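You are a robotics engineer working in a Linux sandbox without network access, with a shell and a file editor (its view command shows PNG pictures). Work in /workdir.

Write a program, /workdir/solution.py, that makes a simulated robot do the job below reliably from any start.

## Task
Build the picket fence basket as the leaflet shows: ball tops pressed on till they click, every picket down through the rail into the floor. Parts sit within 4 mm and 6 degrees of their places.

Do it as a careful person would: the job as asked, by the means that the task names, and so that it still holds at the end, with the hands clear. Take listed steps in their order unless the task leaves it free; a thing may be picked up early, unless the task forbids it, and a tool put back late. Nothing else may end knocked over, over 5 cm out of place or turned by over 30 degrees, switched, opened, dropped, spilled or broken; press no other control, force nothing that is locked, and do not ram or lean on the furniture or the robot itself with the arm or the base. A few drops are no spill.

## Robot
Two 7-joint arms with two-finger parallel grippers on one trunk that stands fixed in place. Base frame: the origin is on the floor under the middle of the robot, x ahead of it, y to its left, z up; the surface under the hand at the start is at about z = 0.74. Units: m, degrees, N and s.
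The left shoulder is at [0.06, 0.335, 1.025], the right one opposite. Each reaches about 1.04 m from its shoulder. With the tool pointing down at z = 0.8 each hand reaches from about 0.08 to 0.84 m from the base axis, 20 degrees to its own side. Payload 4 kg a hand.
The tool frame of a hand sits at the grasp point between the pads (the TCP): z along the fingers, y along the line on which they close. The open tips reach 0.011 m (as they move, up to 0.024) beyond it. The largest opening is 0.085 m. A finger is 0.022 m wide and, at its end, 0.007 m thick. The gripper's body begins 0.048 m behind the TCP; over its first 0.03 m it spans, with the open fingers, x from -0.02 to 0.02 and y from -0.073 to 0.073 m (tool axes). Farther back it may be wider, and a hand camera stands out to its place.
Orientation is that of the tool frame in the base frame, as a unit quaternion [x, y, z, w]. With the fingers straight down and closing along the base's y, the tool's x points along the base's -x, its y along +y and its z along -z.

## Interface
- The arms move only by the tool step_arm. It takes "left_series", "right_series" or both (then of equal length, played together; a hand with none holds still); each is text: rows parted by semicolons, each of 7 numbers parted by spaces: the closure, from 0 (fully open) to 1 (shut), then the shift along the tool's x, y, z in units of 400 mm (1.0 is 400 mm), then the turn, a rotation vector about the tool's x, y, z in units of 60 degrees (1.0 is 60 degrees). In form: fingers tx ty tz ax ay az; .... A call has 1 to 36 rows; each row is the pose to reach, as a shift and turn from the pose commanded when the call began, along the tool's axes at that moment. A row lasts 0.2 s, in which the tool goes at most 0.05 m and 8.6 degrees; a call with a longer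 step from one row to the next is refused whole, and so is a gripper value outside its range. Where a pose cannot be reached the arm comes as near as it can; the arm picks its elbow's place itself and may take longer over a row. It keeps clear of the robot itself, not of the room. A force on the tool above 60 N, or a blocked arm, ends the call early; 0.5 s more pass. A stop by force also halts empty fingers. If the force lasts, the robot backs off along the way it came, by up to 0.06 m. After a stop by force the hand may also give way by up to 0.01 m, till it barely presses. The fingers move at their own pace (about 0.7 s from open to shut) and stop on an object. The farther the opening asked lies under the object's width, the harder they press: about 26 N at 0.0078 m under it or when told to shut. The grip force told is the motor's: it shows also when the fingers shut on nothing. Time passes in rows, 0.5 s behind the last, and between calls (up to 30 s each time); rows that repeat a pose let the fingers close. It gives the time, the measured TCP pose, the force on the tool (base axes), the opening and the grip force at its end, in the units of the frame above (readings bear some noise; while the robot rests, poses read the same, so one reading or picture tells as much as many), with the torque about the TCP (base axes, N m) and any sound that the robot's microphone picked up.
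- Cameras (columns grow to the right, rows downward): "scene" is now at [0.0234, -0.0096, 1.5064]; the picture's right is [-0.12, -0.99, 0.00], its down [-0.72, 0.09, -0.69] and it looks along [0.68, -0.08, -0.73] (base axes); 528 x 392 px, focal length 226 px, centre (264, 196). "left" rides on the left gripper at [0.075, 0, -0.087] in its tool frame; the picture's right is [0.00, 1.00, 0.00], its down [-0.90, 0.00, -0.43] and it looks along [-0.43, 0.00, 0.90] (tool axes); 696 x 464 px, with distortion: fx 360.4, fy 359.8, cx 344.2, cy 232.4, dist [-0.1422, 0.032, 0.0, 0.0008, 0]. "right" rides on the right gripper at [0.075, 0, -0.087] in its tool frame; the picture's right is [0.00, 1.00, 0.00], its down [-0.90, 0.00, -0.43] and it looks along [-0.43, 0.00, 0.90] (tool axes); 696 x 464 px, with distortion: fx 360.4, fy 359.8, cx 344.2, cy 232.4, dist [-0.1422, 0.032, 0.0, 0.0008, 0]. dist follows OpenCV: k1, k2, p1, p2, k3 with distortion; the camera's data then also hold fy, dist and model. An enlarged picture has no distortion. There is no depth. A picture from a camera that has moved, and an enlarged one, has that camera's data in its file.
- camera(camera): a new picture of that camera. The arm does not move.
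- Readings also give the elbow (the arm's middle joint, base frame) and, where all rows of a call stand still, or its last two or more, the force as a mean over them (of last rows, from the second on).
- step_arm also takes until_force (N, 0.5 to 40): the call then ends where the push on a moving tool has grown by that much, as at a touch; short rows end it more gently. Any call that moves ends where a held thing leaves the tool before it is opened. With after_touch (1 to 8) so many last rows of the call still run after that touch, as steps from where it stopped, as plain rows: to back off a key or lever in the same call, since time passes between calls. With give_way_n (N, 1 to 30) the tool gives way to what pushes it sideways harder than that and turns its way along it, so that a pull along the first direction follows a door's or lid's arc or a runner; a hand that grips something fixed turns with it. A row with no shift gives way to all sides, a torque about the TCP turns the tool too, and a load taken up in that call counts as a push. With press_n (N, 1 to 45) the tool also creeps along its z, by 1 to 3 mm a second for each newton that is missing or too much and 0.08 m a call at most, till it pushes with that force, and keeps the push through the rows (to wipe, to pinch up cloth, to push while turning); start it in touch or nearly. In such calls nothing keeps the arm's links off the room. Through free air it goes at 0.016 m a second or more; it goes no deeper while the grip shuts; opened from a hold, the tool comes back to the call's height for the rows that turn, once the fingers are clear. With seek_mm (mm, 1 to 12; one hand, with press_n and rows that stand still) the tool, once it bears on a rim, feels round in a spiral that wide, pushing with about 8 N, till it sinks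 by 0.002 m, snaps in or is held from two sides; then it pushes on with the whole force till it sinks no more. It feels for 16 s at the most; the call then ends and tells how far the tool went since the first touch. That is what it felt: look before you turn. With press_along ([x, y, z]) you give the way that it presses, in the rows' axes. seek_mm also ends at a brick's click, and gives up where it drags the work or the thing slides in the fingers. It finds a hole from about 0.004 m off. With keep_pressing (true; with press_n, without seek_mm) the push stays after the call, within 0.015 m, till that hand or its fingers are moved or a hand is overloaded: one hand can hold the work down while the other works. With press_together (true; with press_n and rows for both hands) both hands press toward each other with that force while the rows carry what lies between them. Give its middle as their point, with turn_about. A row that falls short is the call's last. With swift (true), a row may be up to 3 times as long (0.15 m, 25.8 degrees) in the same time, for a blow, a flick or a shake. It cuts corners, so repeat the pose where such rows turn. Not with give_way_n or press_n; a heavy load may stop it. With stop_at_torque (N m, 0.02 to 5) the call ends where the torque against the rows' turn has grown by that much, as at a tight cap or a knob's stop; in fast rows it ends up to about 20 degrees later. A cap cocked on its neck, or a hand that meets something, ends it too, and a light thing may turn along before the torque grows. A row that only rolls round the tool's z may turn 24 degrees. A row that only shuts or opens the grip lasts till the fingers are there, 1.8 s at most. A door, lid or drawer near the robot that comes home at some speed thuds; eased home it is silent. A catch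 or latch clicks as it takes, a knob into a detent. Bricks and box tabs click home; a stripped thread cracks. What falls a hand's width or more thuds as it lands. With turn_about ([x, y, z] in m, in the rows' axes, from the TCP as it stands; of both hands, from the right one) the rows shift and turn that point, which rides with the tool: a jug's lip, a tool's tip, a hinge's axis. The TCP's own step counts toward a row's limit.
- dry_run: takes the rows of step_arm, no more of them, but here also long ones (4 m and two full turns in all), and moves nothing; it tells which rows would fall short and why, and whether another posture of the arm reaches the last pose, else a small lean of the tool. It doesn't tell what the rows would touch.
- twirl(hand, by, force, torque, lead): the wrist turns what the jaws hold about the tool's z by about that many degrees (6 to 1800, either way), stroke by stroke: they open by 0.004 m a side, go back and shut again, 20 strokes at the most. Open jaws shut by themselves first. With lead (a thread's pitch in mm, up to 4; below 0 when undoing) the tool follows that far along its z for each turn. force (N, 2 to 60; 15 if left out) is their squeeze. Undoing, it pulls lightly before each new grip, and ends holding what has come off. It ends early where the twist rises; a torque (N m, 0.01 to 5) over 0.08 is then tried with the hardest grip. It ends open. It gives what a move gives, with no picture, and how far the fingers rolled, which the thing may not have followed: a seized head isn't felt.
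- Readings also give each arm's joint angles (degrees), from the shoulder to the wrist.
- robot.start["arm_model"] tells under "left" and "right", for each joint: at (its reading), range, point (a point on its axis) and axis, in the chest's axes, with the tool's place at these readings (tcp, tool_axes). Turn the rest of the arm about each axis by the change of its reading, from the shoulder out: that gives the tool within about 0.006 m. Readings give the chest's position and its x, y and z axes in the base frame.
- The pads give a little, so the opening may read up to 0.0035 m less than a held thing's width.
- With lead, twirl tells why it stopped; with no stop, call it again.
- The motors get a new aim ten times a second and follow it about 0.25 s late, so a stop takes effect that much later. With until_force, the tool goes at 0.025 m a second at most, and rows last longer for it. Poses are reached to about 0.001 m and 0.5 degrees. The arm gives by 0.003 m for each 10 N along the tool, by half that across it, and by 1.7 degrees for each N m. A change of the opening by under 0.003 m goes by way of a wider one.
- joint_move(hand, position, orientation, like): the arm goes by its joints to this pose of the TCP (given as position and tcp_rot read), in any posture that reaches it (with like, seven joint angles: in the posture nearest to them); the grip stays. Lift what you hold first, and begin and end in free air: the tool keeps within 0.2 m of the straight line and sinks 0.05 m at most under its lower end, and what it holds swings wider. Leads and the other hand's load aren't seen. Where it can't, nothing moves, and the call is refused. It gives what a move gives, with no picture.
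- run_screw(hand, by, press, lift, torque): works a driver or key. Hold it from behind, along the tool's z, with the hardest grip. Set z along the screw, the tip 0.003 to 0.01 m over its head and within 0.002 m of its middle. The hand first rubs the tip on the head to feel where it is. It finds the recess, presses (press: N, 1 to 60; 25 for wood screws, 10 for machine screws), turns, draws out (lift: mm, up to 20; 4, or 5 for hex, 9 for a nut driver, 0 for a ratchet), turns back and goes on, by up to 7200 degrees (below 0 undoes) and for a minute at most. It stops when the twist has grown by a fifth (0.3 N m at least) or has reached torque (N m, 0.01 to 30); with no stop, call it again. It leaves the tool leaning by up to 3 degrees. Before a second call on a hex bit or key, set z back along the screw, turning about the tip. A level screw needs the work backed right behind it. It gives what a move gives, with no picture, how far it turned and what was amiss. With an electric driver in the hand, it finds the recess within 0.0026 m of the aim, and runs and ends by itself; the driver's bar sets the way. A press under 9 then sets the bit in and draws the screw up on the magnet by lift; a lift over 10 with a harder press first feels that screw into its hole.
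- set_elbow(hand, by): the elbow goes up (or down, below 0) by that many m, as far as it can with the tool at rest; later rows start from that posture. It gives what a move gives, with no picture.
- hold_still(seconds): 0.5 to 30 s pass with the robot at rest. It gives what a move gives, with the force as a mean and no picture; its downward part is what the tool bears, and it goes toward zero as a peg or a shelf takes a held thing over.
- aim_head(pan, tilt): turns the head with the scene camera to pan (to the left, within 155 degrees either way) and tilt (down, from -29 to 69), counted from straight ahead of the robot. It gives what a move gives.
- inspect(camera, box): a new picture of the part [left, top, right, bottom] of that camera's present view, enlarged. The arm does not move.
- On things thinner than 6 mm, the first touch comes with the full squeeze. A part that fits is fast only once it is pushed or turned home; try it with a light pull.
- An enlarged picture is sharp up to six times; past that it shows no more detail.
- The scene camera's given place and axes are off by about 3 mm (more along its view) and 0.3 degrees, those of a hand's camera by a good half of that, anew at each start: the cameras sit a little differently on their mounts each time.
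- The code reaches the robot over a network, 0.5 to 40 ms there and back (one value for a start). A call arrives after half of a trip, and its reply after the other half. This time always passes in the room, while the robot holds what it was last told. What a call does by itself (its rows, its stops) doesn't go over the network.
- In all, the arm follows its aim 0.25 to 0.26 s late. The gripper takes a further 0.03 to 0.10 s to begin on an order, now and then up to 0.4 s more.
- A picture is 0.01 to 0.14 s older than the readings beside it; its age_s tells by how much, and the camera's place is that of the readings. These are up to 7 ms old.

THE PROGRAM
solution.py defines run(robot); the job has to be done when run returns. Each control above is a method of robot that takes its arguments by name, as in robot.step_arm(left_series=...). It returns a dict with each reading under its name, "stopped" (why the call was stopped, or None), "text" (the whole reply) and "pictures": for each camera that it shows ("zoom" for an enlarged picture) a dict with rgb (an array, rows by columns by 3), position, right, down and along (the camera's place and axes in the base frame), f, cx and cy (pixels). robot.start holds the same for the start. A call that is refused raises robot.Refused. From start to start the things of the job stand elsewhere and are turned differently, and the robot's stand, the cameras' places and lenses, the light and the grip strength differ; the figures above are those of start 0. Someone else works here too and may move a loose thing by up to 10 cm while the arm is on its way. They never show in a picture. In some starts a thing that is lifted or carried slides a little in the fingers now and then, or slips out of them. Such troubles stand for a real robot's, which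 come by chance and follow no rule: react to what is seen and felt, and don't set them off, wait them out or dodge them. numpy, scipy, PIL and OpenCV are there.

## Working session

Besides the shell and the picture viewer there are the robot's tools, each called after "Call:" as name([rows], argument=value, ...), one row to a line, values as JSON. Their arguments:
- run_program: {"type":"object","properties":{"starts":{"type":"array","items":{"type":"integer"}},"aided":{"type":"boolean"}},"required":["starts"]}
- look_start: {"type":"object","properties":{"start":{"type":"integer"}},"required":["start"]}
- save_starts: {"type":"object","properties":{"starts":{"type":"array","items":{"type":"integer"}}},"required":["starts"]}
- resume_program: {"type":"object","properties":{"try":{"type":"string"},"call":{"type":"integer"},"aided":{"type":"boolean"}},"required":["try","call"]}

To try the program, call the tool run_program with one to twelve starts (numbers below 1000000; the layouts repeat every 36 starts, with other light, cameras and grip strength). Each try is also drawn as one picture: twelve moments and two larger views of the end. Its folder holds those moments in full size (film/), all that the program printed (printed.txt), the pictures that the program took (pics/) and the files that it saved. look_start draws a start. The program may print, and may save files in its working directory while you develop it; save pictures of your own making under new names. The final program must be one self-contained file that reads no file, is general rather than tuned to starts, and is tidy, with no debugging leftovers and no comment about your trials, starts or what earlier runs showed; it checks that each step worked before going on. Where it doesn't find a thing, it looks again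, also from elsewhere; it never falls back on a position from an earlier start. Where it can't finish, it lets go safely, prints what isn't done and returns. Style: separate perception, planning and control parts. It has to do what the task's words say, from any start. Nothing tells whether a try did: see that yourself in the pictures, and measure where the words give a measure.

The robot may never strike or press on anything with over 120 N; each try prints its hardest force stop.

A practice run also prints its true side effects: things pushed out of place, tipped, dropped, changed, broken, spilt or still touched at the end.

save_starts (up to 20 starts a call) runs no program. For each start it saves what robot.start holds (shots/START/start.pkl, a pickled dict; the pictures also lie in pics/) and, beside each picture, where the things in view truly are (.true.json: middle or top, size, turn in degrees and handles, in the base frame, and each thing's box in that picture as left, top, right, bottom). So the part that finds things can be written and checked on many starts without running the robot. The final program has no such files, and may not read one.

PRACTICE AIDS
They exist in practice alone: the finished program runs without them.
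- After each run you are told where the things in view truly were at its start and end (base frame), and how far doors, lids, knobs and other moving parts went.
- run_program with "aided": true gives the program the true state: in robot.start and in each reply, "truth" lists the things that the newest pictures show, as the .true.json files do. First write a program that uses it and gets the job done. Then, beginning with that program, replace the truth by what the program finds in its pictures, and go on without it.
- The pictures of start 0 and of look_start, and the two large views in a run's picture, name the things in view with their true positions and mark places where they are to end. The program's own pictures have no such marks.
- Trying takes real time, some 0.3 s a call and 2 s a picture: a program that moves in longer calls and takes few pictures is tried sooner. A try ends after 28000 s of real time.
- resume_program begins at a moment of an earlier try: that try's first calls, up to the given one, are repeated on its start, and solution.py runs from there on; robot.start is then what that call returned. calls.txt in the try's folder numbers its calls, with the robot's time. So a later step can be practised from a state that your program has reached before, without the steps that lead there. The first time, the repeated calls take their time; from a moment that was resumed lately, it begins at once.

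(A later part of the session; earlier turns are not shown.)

```bash
cd /workdir && wc -l src/*.py && ls dev && cat src/70_job.py
```

```text
   110 src/10_head.py
    95 src/20_kit.py
   316 src/30_view.py
   133 src/40_find.py
   234 src/45_search.py
   320 src/50_plan.py
   342 src/55_grasp.py
   189 src/58_bench.py
   105 src/59_planner.py
   204 src/60_control.py
   268 src/65_scout.py
   298 src/70_job.py
  2614 total
a.png
balls.pkl
base.py
build.sh
calls.sh
cheat.py
cmap.py
collect.py
debug.py
dropper.py
ed.py
lib.py
lint.py
m1.png
mont.py
ortho.py
p_noise.py
pics.py
probe_lib.py
story.sh
sum.sh
survey.py
t_b.py
t_col.py
t_f0.py
t_f1.py
t_fin.py
t_held.py
t_held0.py
t_ik.py
t_mat.py
t_plan.py
t_post.py
t_rand.py
t_red.py
t_st.py
t_tray.py
t_why.py
t_x.py
tile.py
u.py
x_hold.py
def pecks(reach):
    """Sideways offsets at which to try a hole, in rings up to this reach."""
    for ring, radius in enumerate(np.arange(0.001, reach + 1e-6, 0.001)):
        yield 0 * EZ
        count = 4 + 2 * ring
        yield from (radius * axis(turn(360 * (i // 2 / count + i % 2 / 2) * EZ), 0) for i in range(count))


class Fitter:
    """Takes parts up, feels them into their holes and sets them down."""

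    def __init__(self, bench, mover, scout):
        self.bench, self.mover, self.scout = bench, mover, scout

    def pick(self, part, stance):
        hand, grasp = self.mover.hands[stance.side], stance.grasp
        hand.opening = grasp.opening
        self.mover.travel(hand, raised(shift(stance.way_in) @ stance.tool, 0.04))
        try:
            tool = shift(self.scout.confirm(hand, part) / 2) @ stance.tool
            self.reach(hand, tool, shift(stance.way_in) @ tool)
            hand.set_opening(0)
            if not grasp.has_caught(hand.width):
                hand.set_opening(grasp.opening)
                raise Setback(f"the fingers missed the {part}")
        except Setback:
            part.failed_grasps += (grasp,)
            part.doubt()
            raise
        hand.part, hand.grasp, hand.hold = part, grasp, inverse(grasp.tool)
        hand.hold[[0, 2], 3] += origin(inverse(hand.pose) @ tool)[[0, 2]]
        for other in self.bench.strays_over(part, part.pose):
            other.doubt()
        if stance.way_out.any():
            hand.door = shift(stance.way_out) @ tool
            hand.rise(0.002)
            hand.withdraw()
        hand.rise(0.03)
        return hand

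    def reach(self, hand, tool, door):
        """Feels down to the door and from there on to the tool pose."""
        clear = hand.feel(raised(door, 0.012), 0.005)
        if clear and gap(door, tool)[0] > 0.001:
            clear, hand.door = hand.feel(door, 0.003), door
        for _ in range(2):
            if clear and gap(hand.pose, tool)[0] > 0.0015:
                clear = hand.feel(tool, 0.003)
        if gap(hand.pose, tool)[0] > 0.003:
            for other in self.bench.strays_near(carry(hand.pose, hand.body), 0.015):
                other.doubt()
            raise Setback("the hand met something on its way")

    def hand_over(self, giver, transfer):
        """Passes the held part to the other hand, and gives that hand."""
        taker, grasp = self.mover.hands[transfer.put.side], transfer.put.grasp
        self.mover.travel(giver, transfer.offer)
        pose = giver.pose @ giver.hold @ transfer.spin
        door = pose @ shift(0, 0, 0.08) @ grasp.tool
        taker.opening = grasp.opening
        self.mover.travel(taker, shift(0.08 * taker.arm.sign * EY) @ door, alone=False)
        taker.go(door, 0.02)
        taker.door = door
        taker.feel(pose @ grasp.tool, 0.005, 4)
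        taker.set_opening(0)
        log("HANDOVER", mm(origin(inverse(pose @ grasp.tool) @ taker.pose)), taker.width)
        if not grasp.has_caught(taker.width) or gap(taker.pose, pose @ grasp.tool)[0] > 0.01:
            taker.set_opening(grasp.opening)
            raise Setback(f"the other hand missed the {giver.part}")
        taker.part, taker.grasp, taker.hold, taker.door = giver.part, grasp, inverse(grasp.tool), None
        taker.hold[[0, 2], 3] += origin(inverse(taker.pose) @ pose @ grasp.tool)[[0, 2]]
        giver.part, giver.door = None, giver.aim @ shift(0, 0, -0.05)
        giver.set_opening(giver.grasp.width + 0.016)
        return taker

    def height_over(self, hand, pose):
        return origin(hand.pose @ hand.hold)[2] - origin(pose)[2]

    def insert(self, hand, pose, mouths):
        """Lowers the held part through its holes to this pose. Gives how far short of it the hand stopped."""
        self.mover.travel(hand, raised(pose, mouths[0] + 0.03) @ inverse(hand.hold))
        for reach in (0.001, 0.003):
            for offset in pecks(reach):
                short = self.lower(hand, pose @ shift(offset), mouths)
                log("PECK", mm(offset), "short", mm(short))
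                if short < mouths[-1] - 0.0055:
                    return short
                self.bench.shaken |= offset.any()
                hand.rise(0.005)
            self.gauge(hand, raised(pose, mouths[0]))
        raise Setback(f"the {hand.part} doesn't go in")

    def lower(self, hand, pose, mouths):
        height = origin(hand.aim @ hand.hold)[2] - origin(pose)[2]
        stops = [(mouth + above, step) for mouth in mouths for above, step in ((0.004, 0.005), (-0.007, 0.002))]
        stops[-1] = (-0.006, 0.002)
        for level, step in [(height, 0.004)] * bool(gap(hand.aim @ hand.hold, raised(pose, height))[0] > 0.0005) + [
                stop for stop in stops if stop[0] < height - 0.002]:
            if not hand.feel(raised(pose, level) @ inverse(hand.hold), step, 6) and level < height:
                break
        return self.height_over(hand, pose)

    def gauge(self, hand, entry):
        """Touches the rim beside a hole with the held part, to learn how far it has slid in the fingers."""
        beside = entry @ shift(0.007, 0, 0)
        for pose in (raised(entry, 0.04), raised(beside, 0.04)):
            hand.go(pose @ inverse(hand.hold), 0.012)
        if not hand.feel(raised(beside, -0.008) @ inverse(hand.hold), 0.002, 3):
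            slide = self.height_over(hand, beside)
            log("GAUGE", mm(slide))
            hand.hold = inverse(hand.pose) @ raised(hand.pose @ hand.hold, -slide)
        hand.rise(0.008)

    def set_down(self, hand, pose):
        tool = pose @ inverse(hand.hold)
        self.mover.travel(hand, raised(tool, 0.03))
        if hand.feel(raised(tool, 0.012), 0.004, 4):
            hand.feel(raised(tool, -0.010), 0.002, 4)

    def release(self, hand, pose, state, place=None):
        if origin(hand.pose)[2] - origin(hand.aim)[2] > 0.001:
            hand.rise(origin(hand.pose)[2] - origin(hand.aim)[2])
        part, hand.part = hand.part, None
        part.put(pose, state, place)
        hand.set_opening(hand.grasp.opening)
        hand.rise(0.04)

    def let_go(self, hand):
        """Lowers the held part as it hangs, where it came from, till it touches something, and leaves it there."""
        self.mover.travel(hand, shift((hand.part.middle - origin(hand.aim)) * (1, 1, 0)) @ hand.aim)
        hand.feel(raised(hand.aim, TABLE_HEIGHT - origin(hand.aim)[2]), 0.004, 3)
        self.release(hand, hand.pose @ hand.hold, "lost")

    def press(self, hand, part, force):
        """Presses a part home with the shut fingertips. Gives how far its top then stands too high."""
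        top = carry(part.pose, part.shape.top * EZ)
        tool = pressing_pose(hand.arm, self.bench.relief(part), hand.aim, top)
        if tool is None:
            raise Setback(f"no fingertip reaches the top of the {part}")
        self.mover.travel(hand, raised(tool, 0.03))
        hand.set_opening(0)
        hand.feel(raised(tool, 0.004), 0.003, force)
        hand.feel(raised(tool, -0.014), 0.002, force)
        proud = origin(hand.pose)[2] - origin(tool)[2]
        log("PRESS", part, mm(proud))
        hand.rise(0.02)
        return proud

    def put(self, hand, pose, place):
        """Takes the held part to a place and makes sure that it sits there."""
        part, snaps = hand.part, hand.snaps
        if not place.mouths:
            self.set_down(hand, pose)
            steady = part.shape is BALL and tilt_of(pose) < 5 and tilt_of(part.pose) < 5
            return self.release(hand, pose, "known" if steady else "unsure")
        short = self.insert(hand, pose, place.mouths)
        if part.shape is BALL and hand.snaps == snaps:
            hand.feel(raised(hand.aim, -0.012), 0.002, 16)
        log("PUT", part, place.step, mm(short), mm(self.height_over(hand, pose)), hand.snaps - snaps)
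        self.release(hand, pose, "known", place)
        if part.shape is RAIL:
            self.scout.check_rail(hand, part)
        elif hand.snaps == snaps if part.shape is BALL else short > 0.003:
            part.doubt()
            if abs(self.press(hand, part, 30 if part.shape is BALL else 6)) > 0.003:
                raise Setback(f"the {part} is not home")
            part.put(pose, place=place)

    def push(self, hand, part, stroke):
        """Feels for the ground behind a part and pushes it along."""
        self.mover.travel(hand, raised(stroke.start, 0.03))
        self.bench.shaken = True
        for other in self.bench.strays_near(swept(part.points, stroke.push), 0.008):
            other.doubt()
        ground = raised(stroke.start, -PUSHING_HEIGHT)
        touched = not (hand.feel(raised(ground, 0.026), 0.005, 3) and hand.feel(raised(ground, -0.005), 0.002, 3))
        early = origin(hand.pose)[2] - origin(ground)[2] if touched else 0
        log("pusher early", mm(early), touched)
        if early < 0.024:
            hand.go(raised(stroke.start, early), 0.004)
            hand.feel(shift(stroke.push) @ hand.aim, 0.005, 3)
            part.put(shift((origin(hand.aim) - origin(stroke.start)) * (1, 1, 0)) @ part.pose, "unsure")
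            hand.feel(shift(-0.008 * unit(stroke.push)) @ hand.aim)

    def carry_out(self, plan):
        plan.part.attempts += 1
        log("PLAN", describe(plan))
        if plan.transfer:
            hand = self.pick(plan.part, plan.transfer.pick)
            if plan.transfer.offer is not None:
                hand = self.hand_over(hand, plan.transfer)
            self.put(hand, plan.transfer.put.pose, plan.place)
        elif plan.picket:
            hand = self.pick(plan.picket, plan.pick)
            self.push(hand, plan.part, plan.stroke)
            self.put(hand, plan.pick.pose, plan.picket.place)
        else:
            hand = self.mover.hands[plan.stroke.side]
            hand.opening = 0
            self.push(hand, plan.part, plan.stroke)


class Job:
    """Works through the leaflet. After each setback it looks again and carries on from what it sees."""

    MOST_ATTEMPTS, MOST_SETBACKS = 12, 20

    def __init__(self, robot):
        self.bench = Bench()
        self.mover = Mover(robot, self.bench)
        self.scout = Scout(robot, self.bench, self.mover)
        self.fitter = Fitter(self.bench, self.mover, self.scout)
        self.planner = Planner(self.bench, self.mover.arms, self.mover.side_costs)

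    def put_aside(self, hand, places):
        """Puts what a hand holds at the first of these places that it can get to."""
        bench, part = self.bench, hand.part
        for place in bench.free(places, part):
            puts = stances([hand.arm], bench.relief(part), part.shape, bench.pose_of(place), grasps=[hand.grasp])
            if puts:
                roll = hand.arm.joints(hand.aim)[6]
                put = min(puts[hand.side, hand.grasp], key=lambda put: put.cost + abs(put.roll - roll) / 120)
                return self.fitter.put(hand, put.pose, place)

    def recover(self):
        """Gets the hands clear and empty after a setback."""
        self.bench.shaken = True
        for hand in self.mover.working[-1:]:
            with suppress(Setback):
                hand.withdraw()
                lift = self.bench.relief(hand.part).lift(hand.aim, hand.body)
                hand.feel(raised(hand.aim, np.clip(lift, 0, 0.05)), 0.005, 15)
        for hand in self.mover.hands.values():
            for places_for in (holders, beds, open_spots):
                with suppress(Setback):
                    if hand.part:
                        self.scout.check_tray()
                        self.put_aside(hand, places_for(hand.part.shape))
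            with suppress(Setback):
                if hand.part:
                    self.fitter.let_go(hand)

    def places_for(self, part, step):
        return [place for place in self.bench.open_places()
                if (place.step, place.shape, place.colour) == (step, part.shape, part.colour)
                and not self.bench.strays_over(part, self.bench.pose_of(place))]

    def plans(self):
        """What could be done next, in the order of preference. Nothing goes on before posts and rail stand."""
        bench, planner = self.bench, self.planner
        steps = sorted({place.step for place in bench.open_places()})
        parts = [part for part in bench.standing() if not part.fitted and part.attempts < self.MOST_ATTEMPTS]
        for part in sorted(parts, key=lambda part: part.shape is BALL):
            if not (part.place or part.vetted):
                if part.shape is not BALL or (steps[0] < 4 and planner.is_awkward(part)):
                    yield planner.retrieve(part, self.places_for(part, steps[0]))
                part.vetted = True
        for step in steps[:1] if steps and steps[0] < 4 else steps:
            due, hard = {part: self.places_for(part, step) for part in parts}, []
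            for place in bench.open_places():
                hard.append(cheapest(planner.fit(part, place) for part in parts if place in due[part]))
                if hard[-1].cost < planner.EASY:
                    yield hard[-1]
            yield cheapest(hard + [planner.retrieve(part, due[part]) for part in parts if due[part] and not part.place])

    def advance(self):
        """Does the one thing that is due next. Tells whether there was any that could be done."""
        self.scout.refresh()
        plan = next((plan for plan in self.plans() if np.isfinite(plan.cost)), None)
        if plan:
            self.fitter.carry_out(plan)
        return plan is not None

    def work(self):
        """Goes on as long as something can be done, then looks the basket over."""
        for _ in range(self.MOST_SETBACKS):
            try:
                while self.advance():
                    pass
                return self.scout.review()
            except Setback as setback:
                print(f"Setback: {setback}.")
                self.recover()

    def build(self):
        for _ in range(2):
            if self.bench.open_places():
                for part in self.bench.parts:
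                    part.state = "lost" if part.state == "missing" else part.state
                self.work()
        with suppress(Setback):
            self.mover.park()
        for place in self.bench.open_places():
            print(f"Not done: the {place}.")


def run(robot):
    Job(robot).build()
```

```bash
cd /workdir && cat src/10_head.py src/20_kit.py src/60_control.py
```

```text
"""Builds the picket fence basket in the leaflet's order: posts, rail, ball tops, pickets.

Parts of this file:
  kit and geometry   the shapes of the kit and small pose helpers
  perception         finds the tray and the parts in pictures
  planning           reach, collisions, grasps and paths
  control            moves the hands and takes the pictures
  job                the leaflet's steps, each with its check

Lengths are in metres and angles in degrees. A pose is a 4 x 4 matrix in the base frame.
"""
import itertools
from collections import defaultdict
from contextlib import suppress
from dataclasses import dataclass, replace
from functools import cache, cached_property, partial

import cv2
import numpy as np
from scipy import ndimage
from scipy.optimize import least_squares
from scipy.spatial import ConvexHull, KDTree
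from scipy.spatial.transform import Rotation


class Setback(Exception):
    """A step did not go as planned; the job may look again and retry it."""


# ----------------------------------------------------------------------------------------------
# Geometry
# ----------------------------------------------------------------------------------------------

EX, EY, EZ = np.eye(3)


def unit(v):
    v = np.asarray(v, float)
    return v / np.maximum(np.linalg.norm(v, axis=-1, keepdims=True), 1e-12)


def shift(x, y=None, z=None):
    pose = np.eye(4)
    pose[:3, 3] = x if y is None else (x, y, z)
    return pose


def turn(rotation_vector):
    pose = np.eye(4)
    pose[:3, :3] = cv2.Rodrigues(np.radians(np.asarray(rotation_vector, float)))[0]
    return pose


def inverse(pose):
    return np.linalg.inv(pose)


def origin(pose):
    return pose[..., :3, 3]


def axis(pose, i):
    return pose[..., :3, i]


def carry(pose, points):
    """Points given in the frame of a pose, in the frame that the pose is given in."""
    return np.asarray(points, float) @ pose[:3, :3].T + pose[:3, 3]


def turn_of(pose):
    return Rotation.from_matrix(pose[:3, :3]).as_rotvec(degrees=True)


def yaw_of(pose):
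    return np.degrees(np.arctan2(pose[1, 0], pose[0, 0]))


def tilt_of(pose):
    return np.degrees(np.arccos(np.clip(pose[2, 2], -1, 1)))


def gap(a, b):
    """Distance and angle between two poses."""
    return np.linalg.norm(origin(a) - origin(b)), np.linalg.norm(turn_of(inverse(a) @ b))


def is_near(a, b, distance, angle):
    return np.all(np.less(gap(a, b), (distance, angle)))


def swing(a, b):
    """Rotation vector of the shortest turn from direction a to direction b."""
    normal = np.cross(a, b)
    return unit(normal) * np.degrees(np.arctan2(np.linalg.norm(normal), np.dot(a, b)))


def nudge(pose, step):
    """The pose shifted by step[:3] and turned by step[3:], both in its own axes."""
    return pose @ shift(step[:3]) @ turn(step[3:])


def raised(pose, height):
    return shift(0, 0, height) @ pose


def wrap(angle):
    return (angle + 180) % 360 - 180


# ----------------------------------------------------------------------------------------------
# The kit. Its frame lies in the middle of the basket floor's top face, x toward the back.
# A part's frame lies in the middle of its foot; that of a ball top in the middle of its ball.
# ----------------------------------------------------------------------------------------------

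MAT_Z, TABLE_Z = -0.020, -0.032
TABLE_HEIGHT, BENCH_HALF = 0.740, 0.650
MAT_X, MAT_Y, TEAL_HALF = (-0.200, 0.120), (-0.378, 0.378), (0.1565, 0.3765)
FLOOR_HALF, RAIL_HALF, RAIL_WINDOW = (0.078, 0.102), (0.076, 0.100), (0.052, 0.076)
RAIL_THICKNESS, RAIL_SEAT = 0.008, 0.082
HOLES = [(0.064, -0.088), (0.064, 0.088), (-0.064, -0.088), (-0.064, 0.088)]
FLOOR_HOLE_RADIUS, RAIL_HOLE_RADIUS, SLOT_HALF = 0.0072, 0.0066, (0.0043, 0.0138)

POST_SEAT, PICKET_SEAT, BALL_SEAT = -0.015, -0.016, 0.109
BALL_RADIUS, COLLAR_RADIUS, BALL_LYING_TILT = 0.012, 0.0095, 81.6
LEAFLET_HALF, LEAFLET_HEIGHT, LEAFLET_LEAN = 0.210, 0.297, 30


@dataclass(frozen=True)
class Shape:
    """A part as convex pieces, each given by its half width at some heights. No thickness means round."""
    name: str
    pieces: tuple
    thickness: float = 0.0

    @property
    def profile(self):
        return sum(self.pieces, ())

    @property
    def foot(self):
        return self.profile[0][0]

    @property
    def top(self):
        return self.profile[-1][0]

    @property
    def middle(self):
        return (self.foot + self.top) / 2 * EZ

    def half_width(self, heights):
        return np.interp(heights, *np.transpose(self.profile), 0, 0)

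    def contains(self, points):
        x, y, z = np.moveaxis(points, -1, 0)
        if self.thickness:
            return (np.abs(y) < self.half_width(z)) & (np.abs(x) < self.thickness / 2)
        return np.hypot(x, y) < self.half_width(z)


POST = Shape("post", (((0, 0.005), (0.001, 0.006), (0.015, 0.006)), ((0.015, 0.009), (0.097, 0.009)),
                      ((0.097, 0.005), (0.114, 0.005), (0.116, 0.003))))
BALL = Shape("ball top", (((-0.019, COLLAR_RADIUS), (-0.007, COLLAR_RADIUS)),
                          ((-0.007, COLLAR_RADIUS), (-0.002, BALL_RADIUS), (0.002, BALL_RADIUS),
                           (0.008, 0.009), (0.011, 0.004))))
PICKET = Shape("picket", (((0, 0.012), (0.127, 0.012), (0.140, 0.0005)),), 0.005)
HEART = Shape("heart picket", (((0, 0.012), (0.128, 0.012), (0.133, 0.008)),
                               ((0.133, 0.008), (0.143, 0.019), (0.150, 0.024), (0.156, 0.0255),
                                (0.162, 0.023), (0.166, 0.018), (0.168, 0.012))), 0.0055)
RAIL = Shape("rail", (((0, RAIL_HALF[1]), (RAIL_THICKNESS, RAIL_HALF[1])),), 2 * RAIL_HALF[0])

# The leaflet's steps 5 and 6: colour, place and turn of each picket.
PICKET_PLACES = [
    ("white", 0.021, 0.088, 90), ("white", -0.021, 0.088, 90), ("white", 0.064, 0.0, 0),
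    ("white", 0.021, -0.088, 90), ("white", -0.021, -0.088, 90),
    ("pink", 0.064, 0.043, 0), ("pink", 0.064, -0.043, 0),
    ("pink", -0.064, 0.043, 0), ("pink", -0.064, -0.043, 0), ("red", -0.064, 0.0, 0),
]

# The tray's own holders: their sockets, and their blocks as (x from, x to, y from, y to, top).
POST_SOCKETS = [(-0.140, 0.169 + 0.054 * i, -0.017) for i in range(4)]
PICKET_SOCKETS = [(x, -0.170 - 0.055 * i, MAT_Z)
                  for x, count in ((-0.140, 3), (-0.050, 3), (0.040, 4)) for i in range(count)]
RAIL_REST = (0.020, 0.250, -0.006)
TRAY_BLOCKS = [
    (-0.155, -0.125, 0.146, 0.354, 0.004), (-0.153, -0.127, -0.303, -0.147, 0.003),
    (-0.063, -0.037, -0.303, -0.147, 0.003), (0.027, 0.053, -0.358, -0.147, 0.003),
    (-0.065, 0.105, 0.183, 0.189, -0.006), (-0.065, 0.105, 0.311, 0.317, -0.006),
]
FLOOR_BLOCK = (-FLOOR_HALF[0], FLOOR_HALF[0], -FLOOR_HALF[1], FLOOR_HALF[1], 0.0)


@dataclass
class Site:
    """The poses of the kit's tray, of the basket's floor that lies loose on it, and of the standing leaflet."""
    kit: np.ndarray = None
    floor: np.ndarray = None
    leaflet: np.ndarray = None

    @property
    def blocks(self):
        return [(self.kit, block) for block in TRAY_BLOCKS] + [(self.floor, FLOOR_BLOCK)]


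# ----------------------------------------------------------------------------------------------
# Control
# ----------------------------------------------------------------------------------------------

ANY_YAW = [(yaw, 0) for yaw in range(0, 360, 30)]
FREE_HEIGHT = TABLE_HEIGHT + 0.28


class Camera:
    def __init__(self, robot, name, hand=None):
        self.robot, self.name, self.hand = robot, name, hand
        self.seat, self.gain, self.offset = np.zeros(6), np.ones(3), np.zeros(3)
        self.last = View(robot.start["pictures"][name])
        if hand:
            self.offset = self.last.eye - carry(hand.pose, CAMERA_PLACE)
            self.mount = inverse(hand.pose) @ self.last.told

    def develop(self, picture):
        return View(picture, self.seat, self.gain, self.offset)

    def picture(self):
        self.last = self.develop(self.robot.camera(camera=self.name)["pictures"][self.name])
        return self.last

    def zoom(self, points, margin):
        """An enlarged picture of these points and a margin round them."""
        pose = self.hand.pose @ self.mount if self.hand else self.last.told
        around = np.reshape(points, (-1, 1, 3)) + margin * np.concatenate([pose[:3, :2].T, -pose[:3, :2].T])
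        pixels, size = self.last.project(around.reshape(-1, 3), pose), self.last.size
        extent = size * np.clip(np.max(np.ptp(pixels, axis=0) / size), 1 / 6, 0.9)
        corner = np.clip((pixels.min(0) + pixels.max(0) - extent) / 2, 0, size - extent)
        box = [int(value) for value in (*corner, *(corner + extent))]
        return self.develop(self.robot.inspect(camera=self.name, box=box)["pictures"]["zoom"])


class Hand:
    """One arm with its gripper. aim is the pose last commanded, pose the one last measured.

    While it has a part in its fingers, hold is the part's pose in the tool frame.
    While it reaches under something or to the other hand, door is the pose from which it is free to rise.
    """

    def __init__(self, robot, side):
        self.robot, self.side = robot, side
        self.arm = Arm(side, robot.start["arm_model"][side], shift(robot.start["chest position"]))
        self.snaps = 0
        self.read(robot.start)
        self.aim, self.opening = self.pose, FULL_OPENING
        self.part = self.grasp = self.hold = self.door = None
        self.camera = Camera(robot, side, self)

    def read(self, reply):
        self.pose = shift(reply[f"{self.side}_position"])
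        self.pose[:3, :3] = Rotation.from_quat(reply[f"{self.side}_tcp_rot"]).as_matrix()
        self.width, self.force = reply[f"{self.side}_grip_width"], np.array(reply[f"{self.side}_ft_force"])
        self.joints = np.array(reply[f"{self.side}_joint angles"])
        self.stopped, self.report = reply["stopped"], reply["text"]
        self.snaps += any(line.startswith("heard") and ("snap" in line or "click" in line)
                          for line in self.report.splitlines())

    def order(self, control, **arguments):
        try:
            self.read(control(**arguments))
        except self.robot.Refused as refusal:
            raise Setback(f"the {self.side} arm refused a move: {refusal}") from refusal

    @property
    def body(self):
        """Points on the hand and on what it holds, in the tool frame."""
        if self.part:
            return loaded_hand(self.grasp.opening, self.part.shape, self.hold)
        return hand_points(max(self.opening, round(self.width, 2)))

    def follow(self, path, **guards):
        """Goes along poses that lie a row apart. Tells whether it got to their end with no stop."""
        path = list(path)
        while path:
            start, rows = self.aim, []
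            while path and len(rows) < 36 and gap(start, path[0])[1] < 160:
                end = path.pop(0)
                step = inverse(start) @ end
                rows.append([1 - self.opening / FULL_OPENING, *origin(step) / 0.4, *turn_of(step) / 60])
            series = "; ".join(" ".join(f"{value:.5f}" for value in row) for row in rows)
            self.order(self.robot.step_arm, **{f"{self.side}_series": series}, **guards)
            arrived = self.update_aim(start, end)
            self.check_hold()
            if not arrived:
                return False
        return True

    def update_aim(self, start, end):
        way, (distance, angle) = origin(end) - origin(start), gap(self.pose, end)
        hindered = "out of reach" in self.report or "leant on" in self.report
        arrived = not (self.stopped or hindered or distance > 0.015 or angle > 4)
        if self.stopped and "row's line" in self.report:
            self.aim = shift(unit(way) * (unit(way) @ (origin(self.pose) - origin(start)))) @ start
        elif not arrived:
            self.aim = self.pose
        elif distance > 0.0018 + 0.008 * np.linalg.norm(way) and np.linalg.norm(self.force) < 2.5:
            self.aim = shift(origin(self.pose) - origin(end)) @ end
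        else:
            self.aim = end
        return arrived

    def check_hold(self):
        if self.part and self.width < 0.0015:
            part, self.part = self.part, None
            part.put(self.pose @ self.hold, "lost")
            raise Setback(f"the {part} slipped out of the fingers")

    def go(self, pose, step=ROW_SHIFT, settle=0, **guards):
        return self.follow(straight_path(self.aim, pose, step) + [pose] * settle, **guards)

    def feel(self, pose, step=0.004, force=5):
        """Goes straight to a pose unless it meets something. Tells whether it got there."""
        return self.go(pose, step, until_force=force)

    def rise(self, height):
        self.go(raised(self.aim, height), 0.012)

    def withdraw(self):
        if self.door is not None:
            self.feel(self.door, 0.005)
        self.door = None

    def set_opening(self, opening):
        self.opening = opening
        self.follow([self.aim])

    def swing_to(self, pose, posture):
        """Goes to a pose in free air by the joints, ending in this posture."""
        self.order(self.robot.joint_move, hand=self.side, position=origin(pose).tolist(), like=posture.tolist(),
                   orientation=Rotation.from_matrix(pose[:3, :3]).as_quat().tolist())
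        self.aim = self.pose if self.stopped else pose
        self.check_hold()


class Mover:
    """Takes the hands across the bench, one at a time, while the other rests at its side."""

    def __init__(self, robot, bench):
        self.bench, self.working = bench, []
        self.hands = {side: Hand(robot, side) for side in SIDES}
        self.arms = [hand.arm for hand in self.hands.values()]

    def nearest_hand(self, point):
        lean = 0.06 * sum(hand.arm.sign for hand in self.working)
        return self.hands["left" if point[1] - origin(self.bench.kit)[1] / 2 + lean > 0 else "right"]

    def side_costs(self, point):
        """What it costs each hand to work here: for taking over, and for reaching across."""
        across = carry(inverse(self.bench.kit), point)[1]
        return {side: (hand not in self.working) + max(-SIDES[side] * across, 0) / 0.1 for side, hand in self.hands.items()}

    def travel(self, hand, pose, alone=True):
        """Goes to a pose, or as low over it as the hand is free to move sideways."""
        hand.withdraw()
        if alone:
            self.park(but=hand)
        if hand not in self.working:
            self.working.append(hand)
        path = self.find_route(hand, self.bench.relief(hand.part), pose)
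        if not hand.follow(path + path[-1:] * 2):
            raise Setback("an arm was stopped on its way")

    def find_route(self, hand, relief, pose):
        """A path that the arm can follow; for that it may first take another posture, here or at its rest."""
        arm, body, rest = hand.arm, hand.body, hand.arm.rest
        for path in routes(arm, relief, hand.aim, pose, body):
            if arm.can_follow(hand.joints, path + straight_path(path[-1], raised(pose, -0.04))):
                return path
        hand.go(raised(hand.aim, max(relief.lift(hand.aim, body) + 0.04, 0)), 0.03)
        for start in (hand.aim, rest):
            for path in routes(arm, relief, start, pose, body):
                for posture in arm.postures_for(start, path + straight_path(path[-1], pose)):
                    if start is rest:
                        hand.go(raised(hand.aim, max(FREE_HEIGHT - carry(hand.aim, body)[:, 2].min(), 0)), 0.03)
                    if start is rest or all(map(arm.is_clear, np.linspace(hand.joints, posture, 6)[1:])):
                        hand.swing_to(start, posture)
                        return path
        raise Setback("no way leads to where the hand has to go")

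    def park(self, but=None):
        for hand in sorted(self.working, key=lambda hand: hand.part is not None):
            if hand is not but:
                rest = hand.arm.rest
                self.travel(hand, rest, alone=False)
                if np.abs(hand.joints - hand.arm.joints(rest)).max() > 30:
                    hand.swing_to(rest, hand.arm.joints(rest))
                self.working.remove(hand)

    def look(self, hand, target, distance, yaws=ANY_YAW, slant_cost=0.2, sight=-EZ, part=None):
        self.look_from(hand, viewpoints(self.bench.relief(), target, distance, yaws, sight, slant_cost), part)

    def look_from(self, hand, options, part):
        """Of pairs of a pose and its cost, goes to the easiest pose from which this part shows well."""
        relief = self.bench.relief(part)
        pose = easiest(hand.arm, hand.aim, [(pose, cost + hiding_cost(relief, part, pose)) for pose, cost in options])
        if pose is None:
            raise Setback("no hand can look there")
        hand.opening = FULL_OPENING
        self.travel(hand, pose)
```

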